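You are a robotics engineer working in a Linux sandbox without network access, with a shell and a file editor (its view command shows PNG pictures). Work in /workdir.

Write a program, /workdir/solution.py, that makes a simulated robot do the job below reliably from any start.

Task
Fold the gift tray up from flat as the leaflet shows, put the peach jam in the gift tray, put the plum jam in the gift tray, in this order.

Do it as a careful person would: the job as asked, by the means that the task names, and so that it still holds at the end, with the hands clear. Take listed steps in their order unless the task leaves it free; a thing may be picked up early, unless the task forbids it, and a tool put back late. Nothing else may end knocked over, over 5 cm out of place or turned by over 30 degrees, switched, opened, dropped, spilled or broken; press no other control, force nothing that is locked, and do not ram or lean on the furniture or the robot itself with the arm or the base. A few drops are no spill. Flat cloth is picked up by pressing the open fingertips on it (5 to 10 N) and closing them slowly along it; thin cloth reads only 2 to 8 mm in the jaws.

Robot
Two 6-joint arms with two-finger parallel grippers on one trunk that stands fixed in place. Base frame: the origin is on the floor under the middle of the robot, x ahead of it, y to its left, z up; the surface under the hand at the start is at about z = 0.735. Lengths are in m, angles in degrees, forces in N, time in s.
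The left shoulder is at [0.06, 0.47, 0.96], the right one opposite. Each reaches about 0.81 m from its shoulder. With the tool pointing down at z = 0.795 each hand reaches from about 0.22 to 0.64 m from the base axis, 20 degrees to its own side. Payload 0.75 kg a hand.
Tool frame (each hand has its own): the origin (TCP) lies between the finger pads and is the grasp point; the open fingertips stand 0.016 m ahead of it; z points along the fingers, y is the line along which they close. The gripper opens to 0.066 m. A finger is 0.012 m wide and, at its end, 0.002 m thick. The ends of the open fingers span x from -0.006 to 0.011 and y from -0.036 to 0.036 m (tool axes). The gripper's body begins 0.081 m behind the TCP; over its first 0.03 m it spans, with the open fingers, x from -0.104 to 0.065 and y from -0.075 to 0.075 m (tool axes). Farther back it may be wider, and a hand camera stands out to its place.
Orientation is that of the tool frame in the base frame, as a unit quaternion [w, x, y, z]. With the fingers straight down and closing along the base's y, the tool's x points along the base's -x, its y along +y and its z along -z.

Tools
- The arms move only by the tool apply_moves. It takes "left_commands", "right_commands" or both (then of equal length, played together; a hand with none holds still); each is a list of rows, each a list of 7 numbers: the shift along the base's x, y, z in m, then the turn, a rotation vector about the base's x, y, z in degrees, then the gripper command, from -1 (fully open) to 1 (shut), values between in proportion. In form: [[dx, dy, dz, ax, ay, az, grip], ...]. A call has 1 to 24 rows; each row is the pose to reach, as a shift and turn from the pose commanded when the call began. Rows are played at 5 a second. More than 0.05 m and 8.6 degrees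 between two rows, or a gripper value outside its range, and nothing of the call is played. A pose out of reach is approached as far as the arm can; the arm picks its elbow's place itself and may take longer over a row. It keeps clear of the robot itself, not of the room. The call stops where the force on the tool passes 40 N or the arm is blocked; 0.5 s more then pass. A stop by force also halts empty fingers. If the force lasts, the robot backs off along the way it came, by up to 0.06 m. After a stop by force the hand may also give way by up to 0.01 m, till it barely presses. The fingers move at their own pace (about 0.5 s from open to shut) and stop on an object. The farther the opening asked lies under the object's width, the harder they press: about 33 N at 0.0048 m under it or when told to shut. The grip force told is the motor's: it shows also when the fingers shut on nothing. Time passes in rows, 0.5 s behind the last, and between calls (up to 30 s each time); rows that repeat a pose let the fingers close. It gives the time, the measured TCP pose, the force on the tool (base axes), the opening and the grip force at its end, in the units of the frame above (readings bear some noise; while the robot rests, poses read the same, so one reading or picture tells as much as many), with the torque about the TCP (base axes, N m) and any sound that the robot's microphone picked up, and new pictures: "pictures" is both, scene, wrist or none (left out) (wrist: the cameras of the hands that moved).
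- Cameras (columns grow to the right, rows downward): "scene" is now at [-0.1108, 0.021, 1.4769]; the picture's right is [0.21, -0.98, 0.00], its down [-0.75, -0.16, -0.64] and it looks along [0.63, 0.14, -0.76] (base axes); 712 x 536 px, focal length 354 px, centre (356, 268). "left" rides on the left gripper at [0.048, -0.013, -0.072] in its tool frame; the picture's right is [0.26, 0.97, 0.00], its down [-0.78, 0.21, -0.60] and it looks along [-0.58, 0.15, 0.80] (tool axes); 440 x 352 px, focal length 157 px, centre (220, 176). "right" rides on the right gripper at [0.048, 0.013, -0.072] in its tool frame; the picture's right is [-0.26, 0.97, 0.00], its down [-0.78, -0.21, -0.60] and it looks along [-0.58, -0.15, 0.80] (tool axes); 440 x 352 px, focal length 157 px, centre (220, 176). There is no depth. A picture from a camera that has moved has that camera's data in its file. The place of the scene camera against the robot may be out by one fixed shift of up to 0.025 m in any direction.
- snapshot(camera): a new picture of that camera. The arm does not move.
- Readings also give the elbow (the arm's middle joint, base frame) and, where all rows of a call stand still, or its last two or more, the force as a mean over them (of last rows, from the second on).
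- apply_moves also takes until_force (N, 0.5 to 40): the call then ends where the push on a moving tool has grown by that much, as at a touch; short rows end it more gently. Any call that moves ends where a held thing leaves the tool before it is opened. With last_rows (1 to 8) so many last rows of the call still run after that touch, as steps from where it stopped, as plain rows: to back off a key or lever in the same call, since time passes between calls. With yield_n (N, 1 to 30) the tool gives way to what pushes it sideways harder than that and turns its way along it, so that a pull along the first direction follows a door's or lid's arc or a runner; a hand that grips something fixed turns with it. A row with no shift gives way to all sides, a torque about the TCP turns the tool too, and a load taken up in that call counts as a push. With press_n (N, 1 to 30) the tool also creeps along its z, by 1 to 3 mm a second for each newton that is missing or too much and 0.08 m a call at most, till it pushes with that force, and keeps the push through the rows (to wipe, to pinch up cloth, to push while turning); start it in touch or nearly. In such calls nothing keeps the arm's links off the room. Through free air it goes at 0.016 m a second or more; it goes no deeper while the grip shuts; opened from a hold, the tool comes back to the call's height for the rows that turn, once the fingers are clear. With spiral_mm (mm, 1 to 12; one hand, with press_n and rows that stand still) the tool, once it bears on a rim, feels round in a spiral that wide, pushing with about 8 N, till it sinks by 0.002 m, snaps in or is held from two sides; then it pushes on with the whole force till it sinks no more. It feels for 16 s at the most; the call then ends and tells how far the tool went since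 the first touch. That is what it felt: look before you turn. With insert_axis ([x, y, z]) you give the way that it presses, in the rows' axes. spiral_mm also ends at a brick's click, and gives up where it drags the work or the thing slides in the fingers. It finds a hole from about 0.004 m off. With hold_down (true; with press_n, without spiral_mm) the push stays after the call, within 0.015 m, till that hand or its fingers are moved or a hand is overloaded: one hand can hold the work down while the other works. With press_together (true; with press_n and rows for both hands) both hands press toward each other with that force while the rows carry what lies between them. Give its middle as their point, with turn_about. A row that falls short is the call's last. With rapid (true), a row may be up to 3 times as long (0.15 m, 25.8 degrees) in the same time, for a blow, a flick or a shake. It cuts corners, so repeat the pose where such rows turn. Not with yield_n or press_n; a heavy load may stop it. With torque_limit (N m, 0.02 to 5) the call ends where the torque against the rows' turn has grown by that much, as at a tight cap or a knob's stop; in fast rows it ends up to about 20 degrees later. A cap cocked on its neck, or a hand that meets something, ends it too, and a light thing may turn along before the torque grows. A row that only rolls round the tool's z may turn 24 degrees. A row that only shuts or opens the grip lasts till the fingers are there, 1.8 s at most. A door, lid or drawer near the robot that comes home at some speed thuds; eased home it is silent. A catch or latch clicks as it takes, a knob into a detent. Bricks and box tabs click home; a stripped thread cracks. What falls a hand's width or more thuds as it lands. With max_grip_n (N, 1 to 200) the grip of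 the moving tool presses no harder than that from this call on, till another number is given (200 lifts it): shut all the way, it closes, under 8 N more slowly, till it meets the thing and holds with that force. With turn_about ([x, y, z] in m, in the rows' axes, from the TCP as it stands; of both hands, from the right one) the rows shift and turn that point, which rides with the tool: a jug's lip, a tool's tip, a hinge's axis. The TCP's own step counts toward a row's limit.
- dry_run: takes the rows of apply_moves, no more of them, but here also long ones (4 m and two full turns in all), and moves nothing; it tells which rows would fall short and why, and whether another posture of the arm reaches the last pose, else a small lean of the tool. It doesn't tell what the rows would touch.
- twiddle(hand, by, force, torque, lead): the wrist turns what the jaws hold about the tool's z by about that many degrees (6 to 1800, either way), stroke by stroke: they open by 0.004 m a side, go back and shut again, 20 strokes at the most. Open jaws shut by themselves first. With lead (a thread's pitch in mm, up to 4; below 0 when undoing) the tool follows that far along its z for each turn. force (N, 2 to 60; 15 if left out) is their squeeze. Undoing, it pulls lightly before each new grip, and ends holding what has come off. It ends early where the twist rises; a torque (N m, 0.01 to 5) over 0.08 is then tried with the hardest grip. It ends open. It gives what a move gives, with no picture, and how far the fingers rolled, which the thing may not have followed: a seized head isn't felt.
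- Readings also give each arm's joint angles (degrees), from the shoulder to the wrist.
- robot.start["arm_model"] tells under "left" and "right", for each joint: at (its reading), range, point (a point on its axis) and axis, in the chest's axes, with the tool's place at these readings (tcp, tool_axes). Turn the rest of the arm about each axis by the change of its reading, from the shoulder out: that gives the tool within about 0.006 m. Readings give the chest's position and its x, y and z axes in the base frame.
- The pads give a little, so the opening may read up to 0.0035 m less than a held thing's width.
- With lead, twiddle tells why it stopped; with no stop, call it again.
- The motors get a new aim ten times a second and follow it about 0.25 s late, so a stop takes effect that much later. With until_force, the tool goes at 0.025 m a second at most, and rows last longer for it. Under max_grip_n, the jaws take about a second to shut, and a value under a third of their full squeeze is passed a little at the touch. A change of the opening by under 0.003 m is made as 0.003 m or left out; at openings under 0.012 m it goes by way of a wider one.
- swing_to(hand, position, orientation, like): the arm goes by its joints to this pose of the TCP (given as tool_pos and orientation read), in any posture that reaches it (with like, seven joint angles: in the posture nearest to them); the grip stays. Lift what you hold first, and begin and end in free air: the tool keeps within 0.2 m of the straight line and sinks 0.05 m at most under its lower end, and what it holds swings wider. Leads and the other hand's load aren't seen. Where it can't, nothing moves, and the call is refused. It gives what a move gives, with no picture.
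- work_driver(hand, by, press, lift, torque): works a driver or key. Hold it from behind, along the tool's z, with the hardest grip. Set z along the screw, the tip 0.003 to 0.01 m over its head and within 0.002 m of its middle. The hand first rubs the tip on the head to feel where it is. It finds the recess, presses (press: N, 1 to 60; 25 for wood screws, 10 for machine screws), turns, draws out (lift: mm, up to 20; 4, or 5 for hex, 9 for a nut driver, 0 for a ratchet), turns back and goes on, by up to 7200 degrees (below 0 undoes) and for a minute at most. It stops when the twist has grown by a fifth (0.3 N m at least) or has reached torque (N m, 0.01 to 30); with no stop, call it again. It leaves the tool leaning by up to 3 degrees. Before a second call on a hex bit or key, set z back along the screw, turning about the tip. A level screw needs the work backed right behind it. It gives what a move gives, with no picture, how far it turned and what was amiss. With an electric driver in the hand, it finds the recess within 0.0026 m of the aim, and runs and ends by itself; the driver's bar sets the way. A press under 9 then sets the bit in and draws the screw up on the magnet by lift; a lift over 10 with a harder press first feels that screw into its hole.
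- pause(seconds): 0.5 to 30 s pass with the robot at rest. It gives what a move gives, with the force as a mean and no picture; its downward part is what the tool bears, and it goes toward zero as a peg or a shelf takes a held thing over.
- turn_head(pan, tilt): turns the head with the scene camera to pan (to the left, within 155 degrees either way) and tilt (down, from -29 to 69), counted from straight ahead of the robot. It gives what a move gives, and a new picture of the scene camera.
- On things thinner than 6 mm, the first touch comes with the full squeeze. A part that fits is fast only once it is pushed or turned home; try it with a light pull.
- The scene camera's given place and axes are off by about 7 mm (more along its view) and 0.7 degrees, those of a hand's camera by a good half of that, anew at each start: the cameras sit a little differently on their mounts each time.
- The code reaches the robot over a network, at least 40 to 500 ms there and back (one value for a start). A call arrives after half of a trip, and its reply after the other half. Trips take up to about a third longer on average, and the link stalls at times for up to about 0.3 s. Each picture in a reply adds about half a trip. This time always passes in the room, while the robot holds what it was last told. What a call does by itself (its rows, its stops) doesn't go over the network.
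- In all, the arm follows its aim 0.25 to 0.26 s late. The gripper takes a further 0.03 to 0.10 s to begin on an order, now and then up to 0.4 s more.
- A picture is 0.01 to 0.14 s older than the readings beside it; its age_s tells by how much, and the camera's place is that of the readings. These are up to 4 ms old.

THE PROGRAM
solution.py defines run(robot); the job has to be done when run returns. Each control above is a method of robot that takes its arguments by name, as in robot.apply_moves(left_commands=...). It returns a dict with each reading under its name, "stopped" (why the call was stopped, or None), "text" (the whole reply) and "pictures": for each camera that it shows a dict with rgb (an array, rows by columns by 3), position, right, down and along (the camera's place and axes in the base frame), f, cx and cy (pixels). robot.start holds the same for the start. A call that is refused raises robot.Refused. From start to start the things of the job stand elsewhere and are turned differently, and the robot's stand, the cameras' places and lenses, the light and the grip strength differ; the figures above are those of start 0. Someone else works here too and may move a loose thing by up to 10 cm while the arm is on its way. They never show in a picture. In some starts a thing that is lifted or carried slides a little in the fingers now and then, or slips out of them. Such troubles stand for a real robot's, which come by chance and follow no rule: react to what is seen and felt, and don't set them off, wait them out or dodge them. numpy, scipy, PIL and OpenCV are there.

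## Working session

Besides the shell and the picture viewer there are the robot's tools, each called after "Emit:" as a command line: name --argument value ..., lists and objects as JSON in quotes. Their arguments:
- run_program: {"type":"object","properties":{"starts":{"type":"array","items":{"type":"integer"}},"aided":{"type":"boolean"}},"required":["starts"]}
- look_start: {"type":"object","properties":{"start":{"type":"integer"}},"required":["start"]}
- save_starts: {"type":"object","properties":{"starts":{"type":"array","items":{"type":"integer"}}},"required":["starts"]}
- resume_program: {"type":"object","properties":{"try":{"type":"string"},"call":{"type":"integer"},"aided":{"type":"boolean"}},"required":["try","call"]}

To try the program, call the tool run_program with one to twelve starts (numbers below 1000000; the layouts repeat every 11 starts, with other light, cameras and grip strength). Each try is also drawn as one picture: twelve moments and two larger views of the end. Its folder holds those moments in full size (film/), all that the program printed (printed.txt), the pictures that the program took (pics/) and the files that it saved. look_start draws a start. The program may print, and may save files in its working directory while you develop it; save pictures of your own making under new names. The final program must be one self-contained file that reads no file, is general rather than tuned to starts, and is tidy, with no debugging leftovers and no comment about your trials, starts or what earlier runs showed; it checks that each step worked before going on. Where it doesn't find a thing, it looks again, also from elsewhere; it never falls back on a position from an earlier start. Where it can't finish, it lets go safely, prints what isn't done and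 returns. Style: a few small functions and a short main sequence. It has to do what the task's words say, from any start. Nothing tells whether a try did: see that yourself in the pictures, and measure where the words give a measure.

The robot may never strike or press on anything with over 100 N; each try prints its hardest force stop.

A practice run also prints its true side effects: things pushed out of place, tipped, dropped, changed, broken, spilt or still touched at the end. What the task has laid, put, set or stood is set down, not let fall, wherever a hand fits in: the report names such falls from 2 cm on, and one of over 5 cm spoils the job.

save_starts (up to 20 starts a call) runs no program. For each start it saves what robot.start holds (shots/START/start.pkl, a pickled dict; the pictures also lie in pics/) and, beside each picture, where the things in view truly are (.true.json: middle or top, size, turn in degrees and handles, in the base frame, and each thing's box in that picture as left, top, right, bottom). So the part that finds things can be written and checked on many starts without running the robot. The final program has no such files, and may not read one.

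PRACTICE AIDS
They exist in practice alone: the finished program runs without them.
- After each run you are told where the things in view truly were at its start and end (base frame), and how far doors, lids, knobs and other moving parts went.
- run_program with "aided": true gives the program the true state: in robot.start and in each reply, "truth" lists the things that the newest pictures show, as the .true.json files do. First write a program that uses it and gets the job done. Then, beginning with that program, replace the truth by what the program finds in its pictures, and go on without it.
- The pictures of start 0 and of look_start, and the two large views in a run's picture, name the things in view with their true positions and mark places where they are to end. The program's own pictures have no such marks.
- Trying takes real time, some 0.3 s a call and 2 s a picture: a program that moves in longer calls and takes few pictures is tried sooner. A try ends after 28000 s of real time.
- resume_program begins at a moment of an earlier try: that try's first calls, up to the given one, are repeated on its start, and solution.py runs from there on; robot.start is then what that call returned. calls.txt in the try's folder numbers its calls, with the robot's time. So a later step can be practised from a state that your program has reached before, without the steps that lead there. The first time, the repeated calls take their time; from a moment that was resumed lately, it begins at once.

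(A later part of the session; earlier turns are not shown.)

Emit:
run_program --starts '[1,2,3]' --aided true

```text
start 1: the program ran to its end; ended at 593 s after 312 calls; force stops 1, the hardest at 40 N; side effects: none; picture: runs/071_start1/film.png
truly, at the start (base frame, m): gift tray middle [0.464, -0.081, 0.736], turned -64.0 degrees; peach jam middle [0.624, 0.245, 0.782], turned 102.0 degrees; gift tray inside top [0.468, -0.08, 0.738], turned -64.0 degrees; plum jam middle [0.515, 0.237, 0.782], turned 82.0 degrees; gift tray front wall middle [0.389, -0.118, 0.736], turned to -0.0 degrees (shut 90.0, open 0.0); gift tray left front ear middle [0.341, -0.014, 0.736], turned to -0.0 degrees (shut 90.0, open 0.0); gift tray right front ear middle [0.44, -0.22, 0.736], turned to -0.0 degrees (shut 90.0, open 0.0); gift tray left inner wall middle [0.386, 0.08, 0.736], turned to -0.0 degrees (shut 90.0, open 0.0); gift tray left outer wall middle [0.412, 0.027, 0.736], turned to 0.0 degrees (shut 90.0, open 0.0); gift tray left wall top middle [0.399, 0.053, 0.736], turned to -0.0 degrees (shut 90.0, open 0.0); gift tray right outer wall middle [0.516, -0.189, 0.736], turned to 0.0 degrees (shut 90.0, open 0.0); small jam board middle [0.569, 0.241, 0.741], turned 94.0 degrees; gift tray left back ear middle [0.488, 0.057, 0.736], turned to 0.0 degrees (shut 90.0, open 0.0); gift tray right wall top middle [0.529, -0.216, 0.736], turned to -0.0 degrees (shut 90.0, open 0.0); gift tray back wall middle [0.539, -0.045, 0.736], turned to -0.0 degrees (shut 90.0, open 0.0); gift tray right inner wall middle [0.542, -0.243, 0.736], turned to -0.0 degrees (shut 90.0, open 0.0)
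truly, at the end (base frame, m): gift tray middle [0.334, -0.055, 0.736], turned -89.0 degrees; peach jam middle [0.335, -0.09, 0.773], turned 55.0 degrees; gift tray inside top [0.338, -0.055, 0.738], turned -89.0 degrees; plum jam middle [0.515, 0.237, 0.782], turned 82.0 degrees; gift tray right wall top middle [0.335, -0.145, 0.789], turned to 89.9 degrees (shut 90.0, open 0.0); gift tray right outer wall middle [0.335, -0.149, 0.763], turned to 89.5 degrees (shut 90.0, open 0.0); gift tray right inner wall middle [0.335, -0.141, 0.763], turned to 89.4 degrees (shut 90.0, open 0.0); gift tray right front ear middle [0.304, -0.146, 0.762], turned to 89.5 degrees (shut 90.0, open 0.0); small jam board middle [0.569, 0.241, 0.741], turned 94.0 degrees; gift tray back wall middle [0.391, -0.054, 0.763], turned to 89.4 degrees (shut 90.0, open 0.0); gift tray left wall top middle [0.333, 0.035, 0.79], turned to 88.7 degrees (shut 90.0, open 0.0); gift tray front wall middle [0.277, -0.056, 0.763], turned to 90.0 degrees (shut 90.0, open 0.0)
truly, parts that move: gift tray front wall turns from 90 (shut) to 0 (open) degrees: -0 at the start, -0 to 152.3 on the way, 90 at the end; gift tray left front ear turns from 90 (shut) to 0 (open) degrees: -0 at the start, -49.8 to 137.3 on the way, 89.5 at the end; gift tray right front ear turns from 90 (shut) to 0 (open) degrees: -0 at the start, -49.8 to 139.2 on the way, 89.5 at the end; gift tray left inner wall turns from 90 (shut) to 0 (open) degrees: -0 at the start, -0 to 109.8 on the way, 90.5 at the end; gift tray left outer wall turns from 90 (shut) to 0 (open) degrees: 0 at the start, 0 to 90.5 on the way, 89.5 at the end; gift tray left wall top turns from 90 (shut) to 0 (open) degrees: -0 at the start, -0.1 to 94.6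 on the way, 88.7 at the end; gift tray right outer wall turns from 90 (shut) to 0 (open) degrees: 0 at the start, 0 to 90.5 on the way, 89.5 at the end; gift tray left back ear turns from 90 (shut) to 0 (open) degrees: 0 at the start, -29.5 to 142.2 on the way, 89.5 at the end
Beginning anew: stopped in row 3 (left hand): the force on the tool passed its limit at 40 N (the readings are from after the stop); the commanded pose is now the measured one
Beginning anew: the tray is not to be seen
Beginning anew: the tray is not to be seen
Beginning anew: the tray is not to be seen
Beginning anew: the tray is not to be seen
Beginning anew: the tray is not to be seen
Beginning anew: the tray is not to be seen
Not done: put the peach jam in the tray; put the plum jam in the tray

start 2: the program ran to its end; ended at 583 s after 338 calls; force stops 2, the hardest at 40 N; side effects: none; picture: runs/071_start2/film.png
truly, at the start (base frame, m): gift tray middle [0.418, -0.121, 0.736], turned 35.0 degrees; peach jam middle [0.396, 0.23, 0.782], turned -37.0 degrees; gift tray inside top [0.416, -0.118, 0.738], turned 35.0 degrees; plum jam middle [0.475, 0.308, 0.782], turned -57.0 degrees; small jam board middle [0.436, 0.269, 0.741], turned -45.0 degrees; gift tray left back ear middle [0.278, -0.12, 0.736], turned to 0.0 degrees (shut 90.0, open 0.0); gift tray left outer wall middle [0.32, -0.19, 0.736], turned to 0.0 degrees (shut 90.0, open 0.0); gift tray left wall top middle [0.296, -0.207, 0.736], turned to -0.0 degrees (shut 90.0, open 0.0); gift tray back wall middle [0.37, -0.053, 0.736], turned to -0.0 degrees (shut 90.0, open 0.0); gift tray left inner wall middle [0.272, -0.224, 0.736], turned to -0.0 degrees (shut 90.0, open 0.0); gift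 tray right back ear middle [0.465, 0.012, 0.736], turned to -0.0 degrees (shut 90.0, open 0.0); gift tray left front ear middle [0.372, -0.254, 0.736], turned to -0.0 degrees (shut 90.0, open 0.0); gift tray front wall middle [0.466, -0.189, 0.736], turned to -0.0 degrees (shut 90.0, open 0.0); gift tray right inner wall middle [0.565, -0.017, 0.736], turned to -0.0 degrees (shut 90.0, open 0.0); gift tray right outer wall middle [0.516, -0.051, 0.736], turned to 0.0 degrees (shut 90.0, open 0.0); gift tray right wall top middle [0.541, -0.034, 0.736], turned to -0.0 degrees (shut 90.0, open 0.0)
truly, at the end (base frame, m): gift tray middle [0.42, -0.091, 0.736], turned -2.0 degrees; peach jam middle [0.396, 0.23, 0.782], turned -37.0 degrees; gift tray inside top [0.421, -0.087, 0.738], turned -2.0 degrees; plum jam middle [0.475, 0.308, 0.782], turned -57.0 degrees; small jam board middle [0.436, 0.269, 0.741], turned -45.0 degrees; gift tray front wall middle [0.419, -0.153, 0.763], turned to 78.1 degrees (shut 90.0, open 0.0); gift tray left front ear middle [0.305, -0.157, 0.76], turned to -17.4 degrees (shut 90.0, open 0.0); gift tray left outer wall middle [0.301, -0.088, 0.737], turned to 0.7 degrees (shut 90.0, open 0.0)
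truly, parts that move: gift tray left back ear turns from 90 (shut) to 0 (open) degrees: 0 at the start, 0 to 0.9 on the way, 0.8 at the end; gift tray left outer wall turns from 90 (shut) to 0 (open) degrees: 0 at the start, 0 to 1 on the way, 0.7 at the end; gift tray left wall top turns from 90 (shut) to 0 (open) degrees: -0 at the start, -0.1 to 0.1 on the way, -0 at the end; gift tray back wall turns from 90 (shut) to 0 (open) degrees: -0 at the start, -0.1 to 0.4 on the way, 0 at the end; gift tray left inner wall turns from 90 (shut) to 0 (open) degrees: -0 at the start, -0.1 to -0 on the way, -0.1 at the end; gift tray right back ear turns from 90 (shut) to 0 (open) degrees: -0 at the start, -0 to 0.3 on the way, 0.2 at the end; gift tray left front ear turns from 90 (shut) to 0 (open) degrees: -0 at the start, -39.4 to -0 on the way, -17.4 at the end; gift tray front wall turns from 90 (shut) to 0 (open) degrees: -0 at the start, -0 to 149.6 on the way, 78.1 at the end
Beginning anew: stopped in row 4 (right hand): the force on the tool passed its limit at 40 N (the readings are from after the stop); the commanded pose is now the measured one
Beginning anew: a long wall stays down
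Beginning anew: the wall was missed
Beginning anew: a long wall stays down
Beginning anew: a long wall stays down
Beginning anew: stopped in row 6 (right hand): the force on the tool passed its limit at 40 N (the readings are from after the stop); the commanded pose is now the measured one
Not done: fold the gift tray; put the peach jam in the tray; put the plum jam in the tray

start 3: the program ran to its end; ended at 491 s after 298 calls; force stops 2, the hardest at 40 N; side effects: none; picture: runs/071_start3/film.png
truly, at the start (base frame, m): gift tray middle [0.482, -0.06, 0.736], turned -79.0 degrees; peach jam middle [0.546, 0.294, 0.782], turned 128.0 degrees; gift tray inside top [0.486, -0.059, 0.738], turned -79.0 degrees; plum jam middle [0.451, 0.239, 0.782], turned 108.0 degrees; gift tray front wall middle [0.401, -0.076, 0.736], turned to -0.0 degrees (shut 90.0, open 0.0); gift tray right front ear middle [0.424, -0.188, 0.736], turned to -0.0 degrees (shut 90.0, open 0.0); small jam board middle [0.499, 0.266, 0.741], turned 120.0 degrees; gift tray left front ear middle [0.38, 0.037, 0.736], turned to -0.0 degrees (shut 90.0, open 0.0); gift tray right outer wall middle [0.505, -0.178, 0.736], turned to 0.0 degrees (shut 90.0, open 0.0); gift tray left inner wall middle [0.448, 0.116, 0.736], turned to -0.0 degrees (shut 90.0, open 0.0); gift tray right wall top middle [0.511, -0.207, 0.736], turned to -0.0 degrees (shut 90.0, open 0.0); gift tray left outer wall middle [0.459, 0.058, 0.736], turned to 0.0 degrees (shut 90.0, open 0.0); gift tray left wall top middle [0.453, 0.087, 0.736], turned to -0.0 degrees (shut 90.0, open 0.0); gift tray right inner wall middle [0.517, -0.236, 0.736], turned to -0.0 degrees (shut 90.0, open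 0.0); gift tray back wall middle [0.564, -0.044, 0.736], turned to -0.0 degrees (shut 90.0, open 0.0); gift tray right back ear middle [0.584, -0.157, 0.736], turned to -0.0 degrees (shut 90.0, open 0.0)
truly, at the end (base frame, m): gift tray middle [0.423, -0.063, 0.736], turned 0.0 degrees; peach jam middle [0.546, 0.294, 0.782], turned 128.0 degrees; gift tray inside top [0.423, -0.059, 0.738], turned 0.0 degrees; plum jam middle [0.451, 0.239, 0.782], turned 108.0 degrees; small jam board middle [0.499, 0.266, 0.741], turned 120.0 degrees; gift tray left front ear middle [0.31, -0.133, 0.759], turned to -18.4 degrees (shut 90.0, open 0.0); gift tray front wall middle [0.423, -0.126, 0.762], turned to 75.9 degrees (shut 90.0, open 0.0); gift tray left outer wall middle [0.303, -0.063, 0.737], turned to 0.3 degrees (shut 90.0, open 0.0); gift tray left wall top middle [0.273, -0.063, 0.737], turned to 0.0 degrees (shut 90.0, open 0.0)
truly, parts that move: gift tray front wall turns from 90 (shut) to 0 (open) degrees: -0 at the start, -0 to 150.1 on the way, 75.9 at the end; gift tray right front ear turns from 90 (shut) to 0 (open) degrees: -0 at the start, -41.6 to 0.1 on the way, -18.4 at the end; gift tray left front ear turns from 90 (shut) to 0 (open) degrees: -0 at the start, -41.6 to -0 on the way, -18.4 at the end; gift tray right outer wall turns from 90 (shut) to 0 (open) degrees: 0 at the start, 0 to 0.3 on the way, 0.1 at the end; gift tray left inner wall turns from 90 (shut) to 0 (open) degrees: -0 at the start, -0.1 to 0.1 on the way, -0 at the end; gift tray right wall top turns from 90 (shut) to 0 (open) degrees: -0 at the start, -0.2 to 0.2 on the way, -0.1 at the end; gift tray left outer wall turns from 90 (shut) to 0 (open) degrees: 0 at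 the start, 0 to 1.1 on the way, 0.3 at the end; gift tray left wall top turns from 90 (shut) to 0 (open) degrees: -0 at the start, -0.1 to 0.1 on the way, 0 at the end
Beginning anew: stopped in row 3 (right hand): the force on the tool passed its limit at 40 N (the readings are from after the stop); the commanded pose is now the measured one
Beginning anew: a long wall stays down
Beginning anew: the wall was missed
Beginning anew: a long wall stays down
Beginning anew: stopped in row 7 (right hand): the force on the tool passed its limit at 40 N (the readings are from after the stop); the commanded pose is now the measured one
Beginning anew: stopped in row 4 (right hand): the held thing left the tool; the commanded pose is now the measured one
Not done: fold the gift tray; put the peach jam in the tray; put the plum jam in the tray
```

```bash
cd /workdir; ls; wc -l src/*; cat b.sh v.sh; ls runs | tail -8
```

```text
b.sh
d.sh
dev
k.sh
last.sh
mont.py
pics
runs
shots
solution.py
src
start0
v.sh
  242 src/a_arm.py
  349 src/b_tray.py
  111 src/c_cell.py
  340 src/d_fold.py
  141 src/e_jar.py
   28 src/f_main.py
   93 src/z_dev.py
 1304 total
#!/bin/bash
# b.sh final | b.sh [extra dev file]
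cd /workdir/src
if [ "$1" = final ]; then cat [a-f]_*.py > ../solution.py; else cat [a-f]_*.py z_dev.py "$@" > ../solution.py; fi
python3 -m py_compile ../solution.py && rm -rf ../__pycache__
#!/bin/bash
# v.sh [run prefix or ""] [grep]: the log of a run; without a pattern only steps, looks and events
d=$(ls -d /workdir/runs/${1}* | tail -1); echo $d; cd $d
sed -E 's/ +/ /g; s/\[ /[/g; s/ \]/]/g' dbg.txt | grep -E "${2:-STEP|LOOK|TRUE|TROUBLE|!!|REFUSED|JAR}" | cut -c1-${W:-170}; tail -1 calls.txt; tail -4 printed.txt | cut -c1-200
066_start0
067_start0
068_start0
069_start0
070_start0
071_start1
071_start2
071_start3
```

```bash
cd /workdir; cat src/a_arm.py src/c_cell.py
```

```text
"""Fold the gift tray up from flat, then put the peach jam and the plum jam in it.

Lengths in the base frame are in m, those on the tray and between the jaws in mm; angles are in degrees.
"""
import re
from contextlib import suppress
from typing import NamedTuple

import cv2
import numpy as np
from numpy.linalg import norm
from scipy import ndimage
from scipy.optimize import least_squares
from scipy.spatial.transform import Rotation

TABLE = 0.735
UP = np.array([0.0, 0.0, 1.0])
DOWN = np.diag([-1.0, 1.0, -1.0])


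class Trouble(Exception):
    """A step cannot go on as planned."""


# ---------------------------------------------------------------- geometry

def vec(*numbers):
    return np.array(numbers, float)


def wrap(angle, period=360):
    return (angle + period / 2) % period - period / 2


def cos_sin(angle):
    return np.cos(np.radians(angle)), np.sin(np.radians(angle))


def heading(angle):
    return vec(*cos_sin(angle), 0)


def bearing(direction):
    return np.degrees(np.arctan2(direction[1], direction[0]))


def turned(rotation_vector):
    return Rotation.from_rotvec(rotation_vector, degrees=True).as_matrix()


def turn_between(old, new):
    return Rotation.from_matrix(new @ old.T).as_rotvec(degrees=True)


def hand_axes(look, toward=0.0, tilt=0.0):
    """A hand that points down, its camera facing heading `look`, its fingers tilted toward heading `toward`."""
    return turned(heading(toward - 90) * tilt) @ turned(UP * look) @ DOWN


# ---------------------------------------------------------------- arms

TIP = vec(0.003, 0, 0.016)                     # between the fingertips, in the tool frame
JOINTS = [0, 1, 3, 4, 5, 6]                    # the entries of a joint reading that move
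SOFTNESS = vec(0.12, 0.17, 0.17, 1, 0.5, 1)    # degrees that each joint gives per N m
OPEN, SHUT = 66, 0


class Aim(NamedTuple):
    """Where the fingertips are to be, and with what force they are to push there."""
    tip: np.ndarray
    axes: np.ndarray
    jaws: float
    push: np.ndarray = vec(0, 0, 0)
    resting: bool = False

    def by(self, shift):
        return self._replace(tip=self.tip + shift, push=vec(0, 0, 0), resting=False)

    def raised(self, mm):
        return self.by(UP * mm / 1000)

    def opened(self, jaws):
        return self._replace(jaws=jaws)

    def pushing(self, force):
        return self._replace(push=force)

    def leaning(self, newtons):
        return self._replace(push=-UP * newtons, resting=True)


class Row(NamedTuple):
    """An aim, the joints' angles and last directions there, and the pose that the motors are told for it."""
    aim: Aim
    joints: np.ndarray
    drift: np.ndarray
    position: np.ndarray
    axes: np.ndarray


class Chain:
    """The kinematics of one arm."""

    def __init__(self, model, chest):
        self.zero, self.limits, self.axes, points = (np.array(model[k])[JOINTS] for k in ("at", "range", "axis", "point"))
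        self.points, self.tcp = points + chest, np.add(model["tcp"], chest)
        self.tool = Rotation.from_matrix(np.transpose(model["tool_axes"])).as_matrix()

    def forward(self, joints):
        """The tool's place, its axes and the Jacobian."""
        axes, shift, lines = np.eye(3), np.zeros(3), []
        for axis, point, step in zip(self.axes, self.points, turned(self.axes * (joints - self.zero)[:, None])):
            lines.append((axes @ axis, axes @ point + shift))
            axes, shift = axes @ step, shift + axes @ (point - step @ point)
        place, (spin, pivot) = axes @ self.tcp + shift, np.swapaxes(lines, 0, 1)
        return place, axes @ self.tool, np.c_[np.cross(spin, place - pivot), spin].T

    def inverse(self, place, axes, joints):
        for _ in range(100):
            at, at_axes, jacobian = self.forward(joints)
            miss = np.r_[place - at, np.radians(turn_between(at_axes, axes))]
            if abs(miss).max() < 1e-5:
                break
            step = np.degrees(np.linalg.solve(jacobian.T @ jacobian + 1e-5 * np.eye(6), jacobian.T @ miss))
            joints = np.clip(joints + step * min(1, 15 / abs(step).max()), *self.limits.T)
        if norm(miss) > 0.002:
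            raise Trouble("a pose is out of reach")
        return joints


class Arm:
    """One arm, steered by its fingertips, with allowance for the joints' offsets, friction and softness."""

    def __init__(self, cell, name):
        self.cell, self.name, self.sign = cell, name, 1 if name == "left" else -1
        self.chain = Chain(cell.now["arm_model"][name], cell.now["chest position"])
        self.shoulder = self.chain.points[1]
        self.learnt = np.zeros((2, 6))
        self.row = self.row_here(OPEN)

    @property
    def aim(self):
        return self.row.aim

    @property
    def offsets(self):
        return self.cell.belief.mean[CAMERA[self.name]]

    def read(self, what):
        return self.cell.now[f"{self.name}_{what}"]

    def width(self):
        return 1000 * self.read("gripper_width")

    def read_pose(self):
        return np.array(self.read("tool_pos")), Rotation.from_quat(np.roll(self.read("orientation"), -1)).as_matrix()

    def read_joints(self):
        return self.chain.inverse(*self.read_pose(), np.array(self.read("joint angles"))[JOINTS])

    def aim_of(self, joints, jaws):
        place, axes, _ = self.chain.forward(joints)
        return Aim(place + axes @ TIP, axes, jaws)

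    def row_here(self, jaws):
        joints = self.read_joints() + self.offsets
        return Row(self.aim_of(joints, jaws), joints, np.zeros(6), *self.read_pose())

    def correct(self, change):
        """Take up a change in the estimate of the joints' offsets."""
        joints = self.row.joints + change
        tip, axes = self.aim_of(joints, SHUT)[:2]
        self.row = self.row._replace(joints=joints, aim=self.aim._replace(tip=tip, axes=axes))

    def posture(self, aim):
        """The joint angles for an aim, elbow up."""
        outward = bearing(aim.tip - 0.2 * aim.axes[:, 2] - self.shoulder)
        guess = vec(-self.sign * outward, 40, 80, 0, 60, wrap(self.sign * (bearing(-aim.axes[:, 0]) - outward)))
        return self.chain.inverse(aim.tip - aim.axes @ TIP, aim.axes, guess)

    def row_for(self, aim, last):
        joints = self.chain.inverse(aim.tip - aim.axes @ TIP, aim.axes, last.joints)
        drift = vec(0, 1, 0, 0, 0, 0) if aim.resting else np.clip(last.drift + 10 * (joints - last.joints), -1, 1)
        jacobian = self.chain.forward(joints)[2]
        rising = vec(-0.16, 0.25, 0.05, -0.2, -0.3, -0.2) + self.learnt[0]
        falling = vec(0.16, -0.5 - 6 * jacobian[2, 1], 0.95, 0.18, 0.22, 0.2) + self.learnt[1]
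        lag = (rising * (1 + drift) + falling * (1 - drift)) / 2
        give = SOFTNESS * (jacobian.T @ np.r_[aim.push, np.cross(aim.axes @ TIP, aim.push)])
        return Row(aim, joints, drift, *self.chain.forward(joints - self.offsets - lag + give)[:2])

    def plan(self, aims, step):
        """For each aim, the rows that lead to it in a straight line."""
        row, legs = self.row, []
        for aim in aims:
            start, rows = row.aim, []
            shift, turn, push = aim.tip - start.tip, turn_between(start.axes, aim.axes), aim.push - start.push
            count = int(max(norm(shift) / step, norm(turn) / max(5, 250 * step), norm(push) / 6) + 0.999) or 1
            for t in np.arange(1, count + 1) / count:
                last, row = row, self.row_for(aim._replace(
                    tip=start.tip + t * shift, axes=turned(t * turn) @ start.axes, push=start.push + t * push), row)
                jump, twist = row.position - last.position, turn_between(last.axes, row.axes)
                if norm(jump) > 0.048 or norm(twist) > 8.4:
                    rows.append(row._replace(position=last.position + jump / 2, axes=turned(twist / 2) @ last.axes))
                rows.append(row)
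            legs.append(rows)
        return legs

    def commands(self, rows):
        return [np.r_[row.position - self.row.position, turn_between(self.row.axes, row.axes),
                      1 - row.aim.jaws / 33].tolist() for row in rows]

    def swing(self, row):
        """Tell the motors a row's pose outright; later rows count from it."""
        orientation = np.roll(Rotation.from_matrix(row.axes).as_quat(), 1)
        self.cell.call("swing_to", hand=self.name, position=row.position.tolist(), orientation=orientation.tolist(),
                       like=np.insert(row.joints, 2, 0).tolist())
        self.row = row

    def anchor(self):
        self.swing(self.row_here(self.aim.jaws))

    def move(self, *aims, step=0.02, **options):
        self.cell.play({self: aims}, step, **options)

    def fly(self, *aims, step=0.02, **options):
        """Move through free air, and learn from the miss how far the joints lag."""
        self.move(*aims, step=step, **options)
        miss = np.clip(self.read_joints() + self.offsets - self.row.joints, -0.6, 0.6)
        self.learnt += vec(0.2, 0.4, 0.4, 0.15, 0.15, 0.15) * miss * [self.row.drift > 0.99, self.row.drift < -0.99]

    def travel(self, aim, height=0.125, **options):
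        """Go to an aim over everything on the table."""
        start, end = (a.by(UP * max(0, TABLE + height - a.tip[2])) for a in (self.aim, aim))
        first, last = self.row.joints, self.posture(end)
        count = int(abs(last - first).max() / 30) + 1
        between = [aim._replace(tip=start.tip + t * (end.tip - start.tip), axes=self.chain.forward(first + t * (last - first))[1])
                   for t in np.arange(1, count) / count]
        self.fly(start, *between, end, aim, step=0.03, **options)

    def parked(self):
        return Aim(self.shoulder + vec(0.3, -0.05 * self.sign, 0.02), hand_axes(0), OPEN)


# ---------------------------------------------------------------- the robot

HEAD_POSES = (8, 52), (-18, 52), (32, 48), (8, 64)


class Cell:
    """The robot's latest readings, its arms, and what it believes about the tray."""

    def __init__(self, robot):
        self.robot, self.now, self.belief = robot, robot.start, Belief()
        self.left, self.right = self.arms = Arm(self, "left"), Arm(self, "right")
        self.mounts, self.head, self.clicks, self.clicked = {}, None, 0, set()

    def other(self, arm):
        return self.right if arm is self.left else self.left

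    def call(self, name, **arguments):
        try:
            reply = getattr(self.robot, name)(**arguments)
        except self.robot.Refused as refusal:
            raise Trouble(str(refusal)) from None
        if "left_tool_pos" in reply:
            self.now = reply
        self.clicks += reply["text"].count("click")
        return reply

    def play(self, aims, step=0.02, carrying=False, **options):
        """Lead one arm, or both in step, through their aims."""
        rows = {arm: [] for arm in aims}
        for legs in zip(*(arm.plan(way, step) for arm, way in aims.items())):
            for arm, leg in zip(aims, legs):
                rows[arm] += leg + leg[-1:] * (max(map(len, legs)) - len(leg))
        while any(rows.values()):
            reply = self.call("apply_moves", **{f"{arm.name}_commands": arm.commands(rows[arm][:24]) for arm in rows}, **options)
            stop = reply["stopped"] or ("out of reach" in reply["text"] and "a pose is out of reach")
            where = re.search(r"stopped in row (\d+)", reply["text"])
            played = int(where[1]) if where else 24
            for arm in rows:
                arm.row = rows[arm][:played][-1]
                del rows[arm][:played - bool(stop)]
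            if stop and (carrying or "left the tool" not in stop):
                for arm in rows:
                    arm.anchor()
                raise Trouble(stop)
            for arm in rows if stop else ():
                arm.swing(arm.row)

    def wait(self, seconds):
        self.call("pause", seconds=seconds)

    def let_go(self):
        """Free both hands and draw them back along their fingers, the one that holds the work down last."""
        for arm in sorted(self.arms, key=lambda arm: arm.aim.resting):
            if arm.aim.tip[2] < TABLE + 0.12:
                free = arm.aim.raised(0).opened(max(arm.aim.jaws, min(OPEN, arm.width() + 20) * (arm.width() > 1)))
                arm.move(free, free, free.by(-0.04 * free.axes[:, 2]), free.by(0.04 * (UP - free.axes[:, 2])), max_grip_n=200)

    def park(self):
        for arm in self.arms:
            if norm(arm.aim.tip - arm.parked().tip) > 0.03:
                arm.travel(arm.parked())

    def turn_head(self, pose):
        if pose != self.head:
            self.call("turn_head", pan=pose[0], tilt=pose[1])
            self.belief.loosen(CAMERA["scene"], [0.002] * 3 + [0.3] * 3)
            self.head = pose

    def view(self, arm=None):
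        """A new picture from an arm's camera, or from the scene camera."""
        name = arm.name if arm else "scene"
        view = self.call("snapshot", camera=name)["pictures"][name]
        if arm:
            if name not in self.mounts:
                self.mounts[name] = find_mount(view, arm)
            place, axes = arm.read_pose()
            view = displaced(view, np.r_[axes @ self.mounts[name][:3], axes @ self.mounts[name][3:]])
            view.update(tcp=place, jacobian=arm.chain.forward(arm.read_joints())[2])
        distance = norm(view["position"] - vec(*self.belief.mean[:2], TABLE)) if arm else 0.9
        return dict(view, name=name, pixel_area=(100 * distance / view["f"]) ** 2, **colour_maps(view["rgb"]))

    def learn(self, method, *views):
        """Run one of the belief's methods, and pass on to the arms what it tells of their offsets."""
        before = [arm.offsets.copy() for arm in self.arms]
        worked = method(*views)
        for arm, offsets in zip(self.arms, before):
            arm.correct(arm.offsets - offsets)
        return worked

    def look(self, *arms, past=None):
        """Look at the tray with the scene camera and these arms' cameras, past a jar whose top is given."""
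        self.belief.loosen(POSE, (0.004, 0.004, 1.6))
        for arm in arms:
            self.belief.loosen(CAMERA[arm.name], [0.1] * 3 + [0.4] * 3)
        views = [self.view(arm) for arm in (None, *arms)]
        for view in views if past is not None else ():
            jar = jar_mask(corrected(view, self.belief.mean), past, -0.006, JAR_HEIGHT + 0.006, JAR_RADIUS + 0.008)
            view.update(colour_maps(view["rgb"] * ~jar[..., None]))
        if not self.learn(self.belief.update, views):
            raise Trouble("the tray is not as expected")

    def find_tray(self):
        self.park()
        for pose in HEAD_POSES:
            self.turn_head(pose)
            if self.learn(self.belief.search, self.view()):
                return
            self.belief.doubt_creases()
        raise Trouble("the tray is not to be seen")
```

```bash
cd /workdir; cat src/d_fold.py
```

```text
# ---------------------------------------------------------------- folding

WALLS_POSE = vec(0.42, -0.075, 0)      # the long walls face the arms
ENDS_POSE = vec(0.34, -0.1, -90)       # the ends face the arms
ROLL_Y = -0.05                         # where either hand can lean in over an end


class Side:
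    """The side of the tray that faces an arm. Places are (outward, ahead, up) in mm from the tray's middle."""

    def __init__(self, arm, shift=0):
        x, y, yaw = arm.cell.belief.mean[POSE]
        self.middle, self.yaw, self.sign = vec(x, y, TABLE) + shift, wrap(yaw, 90), arm.sign
        self.out = heading(self.yaw + 90 * self.sign)

    def place(self, out, ahead, up):
        return self.middle + (out * self.out + ahead * heading(self.yaw) + up * UP) / 1000

    def hand(self, out, ahead, up, jaws, look, tilt):
        """Fingers tilted toward this side; the camera faces `look` degrees from ahead toward this side."""
        axes = hand_axes(self.yaw + self.sign * look, self.yaw + self.sign * 90, tilt)
        return Aim(self.place(out, ahead, up), axes, jaws)

    def outer(self, out, ahead, up, lean, jaws):
        """The hand leans outward and closes across the side; its outer fingertip is at the place."""
        c, s = cos_sin(lean)
        return self.hand(out - c * jaws / 2, ahead, up + s * jaws / 2, jaws, 0, -lean)

    def inner(self, out, ahead, up, lean, jaws):
        """The same for the inner fingertip."""
        return self.outer(out, ahead, up, lean, -jaws).opened(jaws)

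    def over_wall(self, ahead, up, jaws):
        """The other hand, set to grip a long wall while this side's end is folded."""
        return self.hand(-30, ahead, up, jaws, -90, 20)


def approach(cell, *aims):
    """Bring the hands to where a step begins, and see from there that it is still the right step."""
    step, place = next_step(cell), cell.belief.mean[:2].copy()
    for arm, aim in aims:
        arm.travel(aim)
    cell.look(*(arm for arm, _ in aims))
    if next_step(cell) != step or norm(cell.belief.mean[:2] - place) > 0.03:
        raise Trouble("the tray has changed")


def shove_blank(cell):
    """Turn and push the flat blank by two fingertips in opposite notches of its outline."""
    state = cell.belief.mean
    state[2] = wrap(state[2], 180)
    sense = 1 if state[2] < 0 else -1

    def pin(arm, pose, gap, up, jaws=SHUT):
        tip = vec(*pose[:2], TABLE) + (arm.sign * ((54 + gap) * heading(pose[2] + 90) - sense * (142 + gap) * heading(pose[2])) + up * UP) / 1000
        outward = (tip - arm.shoulder)[:2]
        return Aim(tip, hand_axes(bearing(outward), bearing(outward), np.clip(200 * (norm(outward) - 0.47), 0, 40)), jaws)

    approach(cell, *((arm, pin(arm, state[POSE], 16, 80, OPEN)) for arm in cell.arms))
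    start, end = cell.belief.mean[POSE], WALLS_POSE + vec(0, 0, 5 * sense)
    poses = np.linspace(start, end, int(max(abs(end - start) / (0.006, 0.006, 2))) + 2)[1:]
    cell.belief.expect(POSE, WALLS_POSE, (0.012, 0.012, 6))
    cell.play({arm: [pin(arm, start, 16, up) for up in (80, 80, 20, 2)] for arm in cell.arms})
    cell.play({arm: [pin(arm, pose, 9, 2) for pose in poses] for arm in cell.arms}, press_n=2)
    cell.play({arm: [pin(arm, end, 14, 15), pin(arm, end, 16, 80)] for arm in cell.arms})
    for arm in cell.arms:
        arm.swing(arm.row)
    cell.look(*cell.arms)


def carry_tray(cell, goal):
    """Lift the tray a little by a standing wall, and set it down in another pose."""
    state = cell.belief.mean
    side = -1 if state[WALL[-1]] > STANDING else 1
    arm = cell.right if side < 0 else cell.left

    def grip(pose, up, jaws):
        tip = vec(*pose[:2], TABLE) + (58 * side * heading(pose[2] + 90) + up * UP) / 1000
        return Aim(tip, hand_axes(pose[2]), jaws)

    cell.other(arm).travel(cell.other(arm).parked())
    approach(cell, (arm, grip(state[POSE], 85, 40)))
    start = cell.belief.mean[POSE]
    way = goal - start
    poses = [start + way * (t ** 3, t ** 3, t) + vec(0.02 * np.sin(np.pi * t), 0, 0)
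             for t in np.linspace(0, 1, int(max(abs(way) / (0.02, 0.02, 5))) + 2)]
    arm.fly(grip(start, 85, 40), grip(start, 25, 40))
    arm.move(grip(start, 25, SHUT), max_grip_n=25)
    if arm.width() < 0.8:
        raise Trouble("the wall was missed")
    cell.belief.expect(POSE, goal, (0.01, 0.01, 4))
    arm.move(*(grip(pose, 40, SHUT) for pose in poses), grip(goal, 25, SHUT), carrying=True)
    arm.move(grip(goal, 25, 30), max_grip_n=200)
    arm.move(grip(goal, 90, 30))
    cell.look(arm)


def pry_wall(cell, arm):
    """Press a fingertip against a lying wall's edge and draw it up by friction, as far as it will follow."""
    side, crease = Side(arm), WALL[arm.sign]
    lean, grip = (12, 10) if cell.belief.mean[crease] < 3 else (20, 8)
    inward, down = -1.5 * grip * side.out, -6 * UP
    cell.belief.expect(crease, 15, 8, WALL_GUESSES)
    arm.fly(*(side.outer(116, -15, up, lean, 60) for up in (50, 25)), max_grip_n=200)
    arm.fly(side.outer(116, -15, 10, lean, 60))
    touch = side.outer(116, -15, 2, lean, 60)
    arm.move(touch, touch.leaning(6), step=0.008)
    arm.move(arm.aim.opened(SHUT), max_grip_n=4)
    jaws = arm.width()

    def edge(angle):
        c, s = cos_sin(angle)
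        return side.outer(56.5 + 53.5 * c, -15, 2 + 53.5 * s, lean, jaws).opened(SHUT).pushing(inward)

    arm.move(*[edge(0).leaning(0).pushing(inward + down)] * 2, max_grip_n=grip)
    for first, last in (3, 22), (22, 26), (26, 32), (32, 55), (55, 55):
        arm.move(*map(edge, np.linspace(first, last, 10)))
        if arm.width() < 2:
            break
    arm.move(*(arm.aim.by(side.out * out + UP * up).opened(OPEN) for out, up in ((0.004, 0), (0.02, 0), (0.04, 0.01))), max_grip_n=200)
    arm.fly(side.outer(135, -15, 65, 20, 60))


def overfold_wall(cell, arm):
    """Fold a wall far past upright and hold it there, so that it springs back to stand."""
    side, crease = Side(arm), WALL[arm.sign]
    first = cell.belief.mean[crease]
    c, s = cos_sin(first)

    def finger(out, up):
        return side.outer(56.5 + out, 25, up, 38, SHUT)

    def behind(angle):
        c, s = cos_sin(angle)
        return finger(42 * c + 4 * s, 1.5 + 42 * s - 4 * c)

    cell.belief.expect(crease, 85, 6, WALL_GUESSES)
    cell.belief.expect([EAR[end, arm.sign] for end in END], -12, 8)
    arm.fly(finger(53.5 * c + 22, 53.5 * s + 32), finger(53.5 * c + 22, 53.5 * s + 12),
            finger(53.5 * c + 14, max(4, min(53.5 * s - 16, 42 * s))))
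    arm.move(*map(behind, np.linspace(first + 15, 162, int((162 - first) / 6) + 1)), step=0.012)
    cell.wait(6)
    arm.move(*map(behind, np.linspace(162, 70, 8)), finger(45, 50), finger(60, 80), step=0.012)


def fold_wall(cell, arm):
    holder, crease = cell.other(arm), WALL[arm.sign]

    def pin(up):
        return Side(arm).hand(-8, -15, up, SHUT, -70, 22)

    approach(cell, (arm, Side(arm).outer(125, -15, 75, 12, 60)), (holder, pin(90)))
    press = pin(4.5)
    holder.fly(press.raised(85), press.raised(15))
    holder.move(press, press.leaning(0), press.leaning(22), press.leaning(22))
    for _ in range(5):
        if cell.belief.mean[crease] < PRIED:
            pry_wall(cell, arm)
            cell.look(arm)
    if cell.belief.mean[crease] < PRIED:
        raise Trouble("a long wall stays down")
    overfold_wall(cell, arm)
    holder.move(press.leaning(0), press.raised(85))
    cell.look(*cell.arms)


def fold_ear(cell, arm, side, wall):
    """Swing an ear far in with the shut fingers and hold it there, so that it springs back to lie across the end."""

    def behind(angle, gap=7, up=25):
        c, s = cos_sin(angle)
        return side.outer(90 + 40 * c + gap * s, wall * (56.5 - 40 * s + gap * c), up, 20, SHUT)

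    cell.belief.expect(EAR[-arm.sign, wall], 80, 6, EAR_GUESSES)
    cell.belief.loosen(WALL[wall], 5)
    arm.fly(behind(0, 42, 75), behind(0, 42, 30))
    arm.move(*map(behind, np.linspace(0, 140, 16)))
    cell.wait(4)
    arm.move(*map(behind, np.linspace(140, 75, 5)), behind(65), behind(65, up=75))


def fold_ears(cell, arm):
    """Fold in the ears of one end, while the other hand's open fingers hold the floor down and the walls apart."""
    holder = cell.other(arm)

    def prop(up, jaws):
        return Side(arm).hand(-12, 0, up, jaws, -90, 22)

    approach(cell, (arm, Side(arm).outer(150, -98, 85, 20, SHUT)), (holder, prop(90, 40)))
    side, press = Side(arm), prop(4.5, OPEN)
    holder.fly(prop(90, 40), prop(20, 40))
    holder.move(*[press.raised(8)] * 3, press, press.leaning(0), press.leaning(10), press.leaning(10))
    for wall in -1, 1:
        if cell.belief.mean[EAR[-arm.sign, wall]] < STANDING:
            fold_ear(cell, arm, side, wall)
    holder.move(*[holder.aim.opened(30)] * 3, press.leaning(0).opened(30), press.raised(85).opened(30))
    cell.belief.loosen(POSE, (0.005, 0.005, 2))
    cell.look(*cell.arms)


def grip_wall(cell, holder, side, wall):
    """Take a long wall between the jaws, which sets it upright."""
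    ahead = 56.5 * wall
    holder.fly(side.over_wall(ahead + 6 * wall, 90, 40), side.over_wall(ahead + 5 * wall, 25, 40))
    holder.move(side.over_wall(ahead, 25, SHUT), max_grip_n=25)
    if holder.width() < 0.8:
        raise Trouble("a long wall was missed")
    cell.belief.expect(WALL[wall], 89, 3)


def release_wall(holder):
    free = holder.aim.leaning(0)
    holder.move(free, free.opened(34), free.opened(34), max_grip_n=200)
    holder.move(holder.aim.raised(65))


def slide_tray(cell, holder, y):
    """Slide the held tray sideways, and hold it down there."""
    shift, held = vec(0, y - cell.belief.mean[1], 0), holder.aim
    if norm(shift) > 0.012:
        cell.belief.expect(1, y, 0.003)
        holder.move(held.leaning(0), held.raised(3), held.raised(3).by(shift), held.by(shift), carrying=True)
    holder.move(holder.aim.leaning(0), holder.aim.leaning(14))


def raise_flap(cell, arm):
    """Lift the tray, slip a finger under the flat end flap, and sweep it up over the ears."""
    holder, side = cell.other(arm), Side(arm)
    held = holder.aim.raised(0)

    def finger(out, up, lean=32, jaws=OPEN):
        return side.outer(out, -12, up, lean, jaws)

    def under(angle):
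        (c, s), radius = cos_sin(angle), np.interp(angle, (0, 30, 90), (102, 94, 86))
        return finger(94 + radius * c, radius * s, np.interp(angle, (30, 90), (32, 24)))

    cell.belief.expect(END[-arm.sign], FLAP_RAISED, 6, FLAP_GUESSES)
    holder.move(held.raised(30), carrying=True)
    arm.fly(finger(222, 70), finger(222, 30), finger(220, 4))
    arm.move(finger(197, 4), finger(195, 10))
    holder.move(held, held.leaning(14), carrying=True)
    arm.move(*map(under, np.arange(8, 93, 7)), step=0.014)
    cell.wait(2)
    arm.move(finger(80, 85, 26, 58), finger(66, 79, 28, 52), step=0.005)
    cell.wait(2)
    arm.move(finger(100, 85, 24, 60), finger(145, 90, 20), finger(165, 128, 20))


def roll_flap(cell, arm):
    """Push the raised flap up, over and down into the tray, then pinch it against the outer wall."""
    side, creases = Side(arm), END[-arm.sign]
    reach, height = np.array(cos_sin(np.cumsum(cell.belief.mean[creases]))) @ (53.2, 6.7, 51) + (93.2, 1.5)
    cell.belief.expect(creases, FLAP_LOCKED, 4, FLAP_GUESSES)
    arm.fly(*(side.inner(max(reach, 135) + 14, 0, up, 35, 60) for up in (max(height + 15, 95), 80)))
    over = ((112, 82, 35, 60, 0), (88, 82, 35, 60, 0), (68, 77, 35, 60, 0), (55, 66, 34, 58, 2), (49, 53, 30, 56, 4),
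            (50, 41, 24, 51, 5), (56, 30, 17, 43, 5), (60, 22, 6, 40, 4), (64, 13, -6, 37, 3))
    arm.move(*(side.inner(out, 0, up, lean, jaws).pushing(-force * UP) for out, up, lean, jaws, force in over), step=0.012)
    arm.move(*(side.outer(103.5, 0, 17, -12, jaws).pushing(-3 * UP) for jaws in (36, 36, 32, 28, 24, 21, 18, 17)))


def seat_tabs(cell, arm, pinch):
    """Squeeze the doubled end wall to bring the tabs over their slots, then stroke it downward in a lighter pinch."""
    side = Side(arm)
    arm.move(side.hand(90, 0, max(20, 1000 * (arm.aim.tip[2] - TABLE)), 18, 0, 3), side.hand(90, 0, 26, 18, 0, 0))
    arm.move(*[arm.aim.opened(SHUT)] * 3, max_grip_n=18)
    arm.move(*[arm.aim] * 2, max_grip_n=pinch)
    arm.move(*(side.hand(90, 0, up, SHUT, 0, 0).leaning(1.3 * pinch) for up in (24, 20, 20, 16, 16, 12, 12)))
    arm.move(*[arm.aim.raised(0).opened(24)] * 2, max_grip_n=200)


def press_ridge(arm):
    top = Side(arm).hand(88, 0, 56, SHUT, 90, 0)
    arm.fly(arm.aim.raised(65), top.raised(23), top.raised(8))
    arm.move(top, top.leaning(0), *[top.leaning(14)] * 3, top.leaning(0), top.raised(25))


def fold_end(cell, arm):
    holder, end = cell.other(arm), -arm.sign
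    approach(cell, (arm, Side(arm).outer(222, -12, 75, 32, OPEN)), (holder, Side(arm).over_wall(-62, 90, 40)))
    side, clicks = Side(arm), cell.clicks
    if not closed(cell, end) and not closed(cell, -end):
        grip_wall(cell, holder, side, 1)
        release_wall(holder)
    grip_wall(cell, holder, side, -1)
    if cell.belief.mean[END[end][0]] < RAISED:
        if arm is cell.left:
            slide_tray(cell, holder, ENDS_POSE[1])
        raise_flap(cell, arm)
    arm.fly(Side(arm, vec(0, ROLL_Y - cell.belief.mean[1], 0)).inner(170, 0, 115, 35, 60))
    slide_tray(cell, holder, ROLL_Y)
    cell.look(arm)
    if cell.belief.mean[END[end][0]] < RAISED:
        raise Trouble("an end flap stays down")
    if closed(cell, end):
        arm.fly(Side(arm).hand(90, 0, 85, 30, 0, 0), Side(arm).hand(90, 0, 26, 30, 0, 0))
    else:
        roll_flap(cell, arm)
    for pinch in 6, 9, 12:
        seat_tabs(cell, arm, pinch)
        if cell.clicks > clicks:
            cell.clicked.add(end)
            break
    press_ridge(arm)
    arm.fly(Side(arm).outer(170, -12, 90, 25, 40))
    release_wall(holder)
    cell.look(*cell.arms)


def closed(cell, end):
    outer, top, inner = cell.belief.mean[END[end]]
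    return outer > 78 and top + inner > 150


def next_step(cell):
    """What the leaflet asks for next, and with which arm or to which pose; None once the tray is folded."""
    state = cell.belief.mean
    for arm in cell.right, cell.left:
        if state[WALL[arm.sign]] < STANDING:
            if (abs(state[POSE] - WALLS_POSE) < (0.022, 0.016, 9)).all():
                return fold_wall, arm
            return (carry_tray, tuple(WALLS_POSE)) if state[WALL[-arm.sign]] > STANDING else (shove_blank,)
    steps = [(fold_ears, arm) for arm in (cell.right, cell.left)
             if not closed(cell, -arm.sign) and min(state[EAR[-arm.sign, wall]] for wall in WALL) < STANDING]
    steps += [(fold_end, arm) for arm in (cell.left, cell.right)
              if not (closed(cell, -arm.sign) and -arm.sign in cell.clicked)]
    if not (abs(state[POSE] - ENDS_POSE - (0, 0.02, 0)) < (0.025, 0.05, 12)).all():
        return carry_tray, tuple(ENDS_POSE)
    return steps[0] if steps else None


def fold_tray(cell):
    cell.find_tray()
    for _ in range(20):
        if not (step := next_step(cell)):
            return
        step[0](cell, *step[1:])
    raise Trouble("the tray does not come together")
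```

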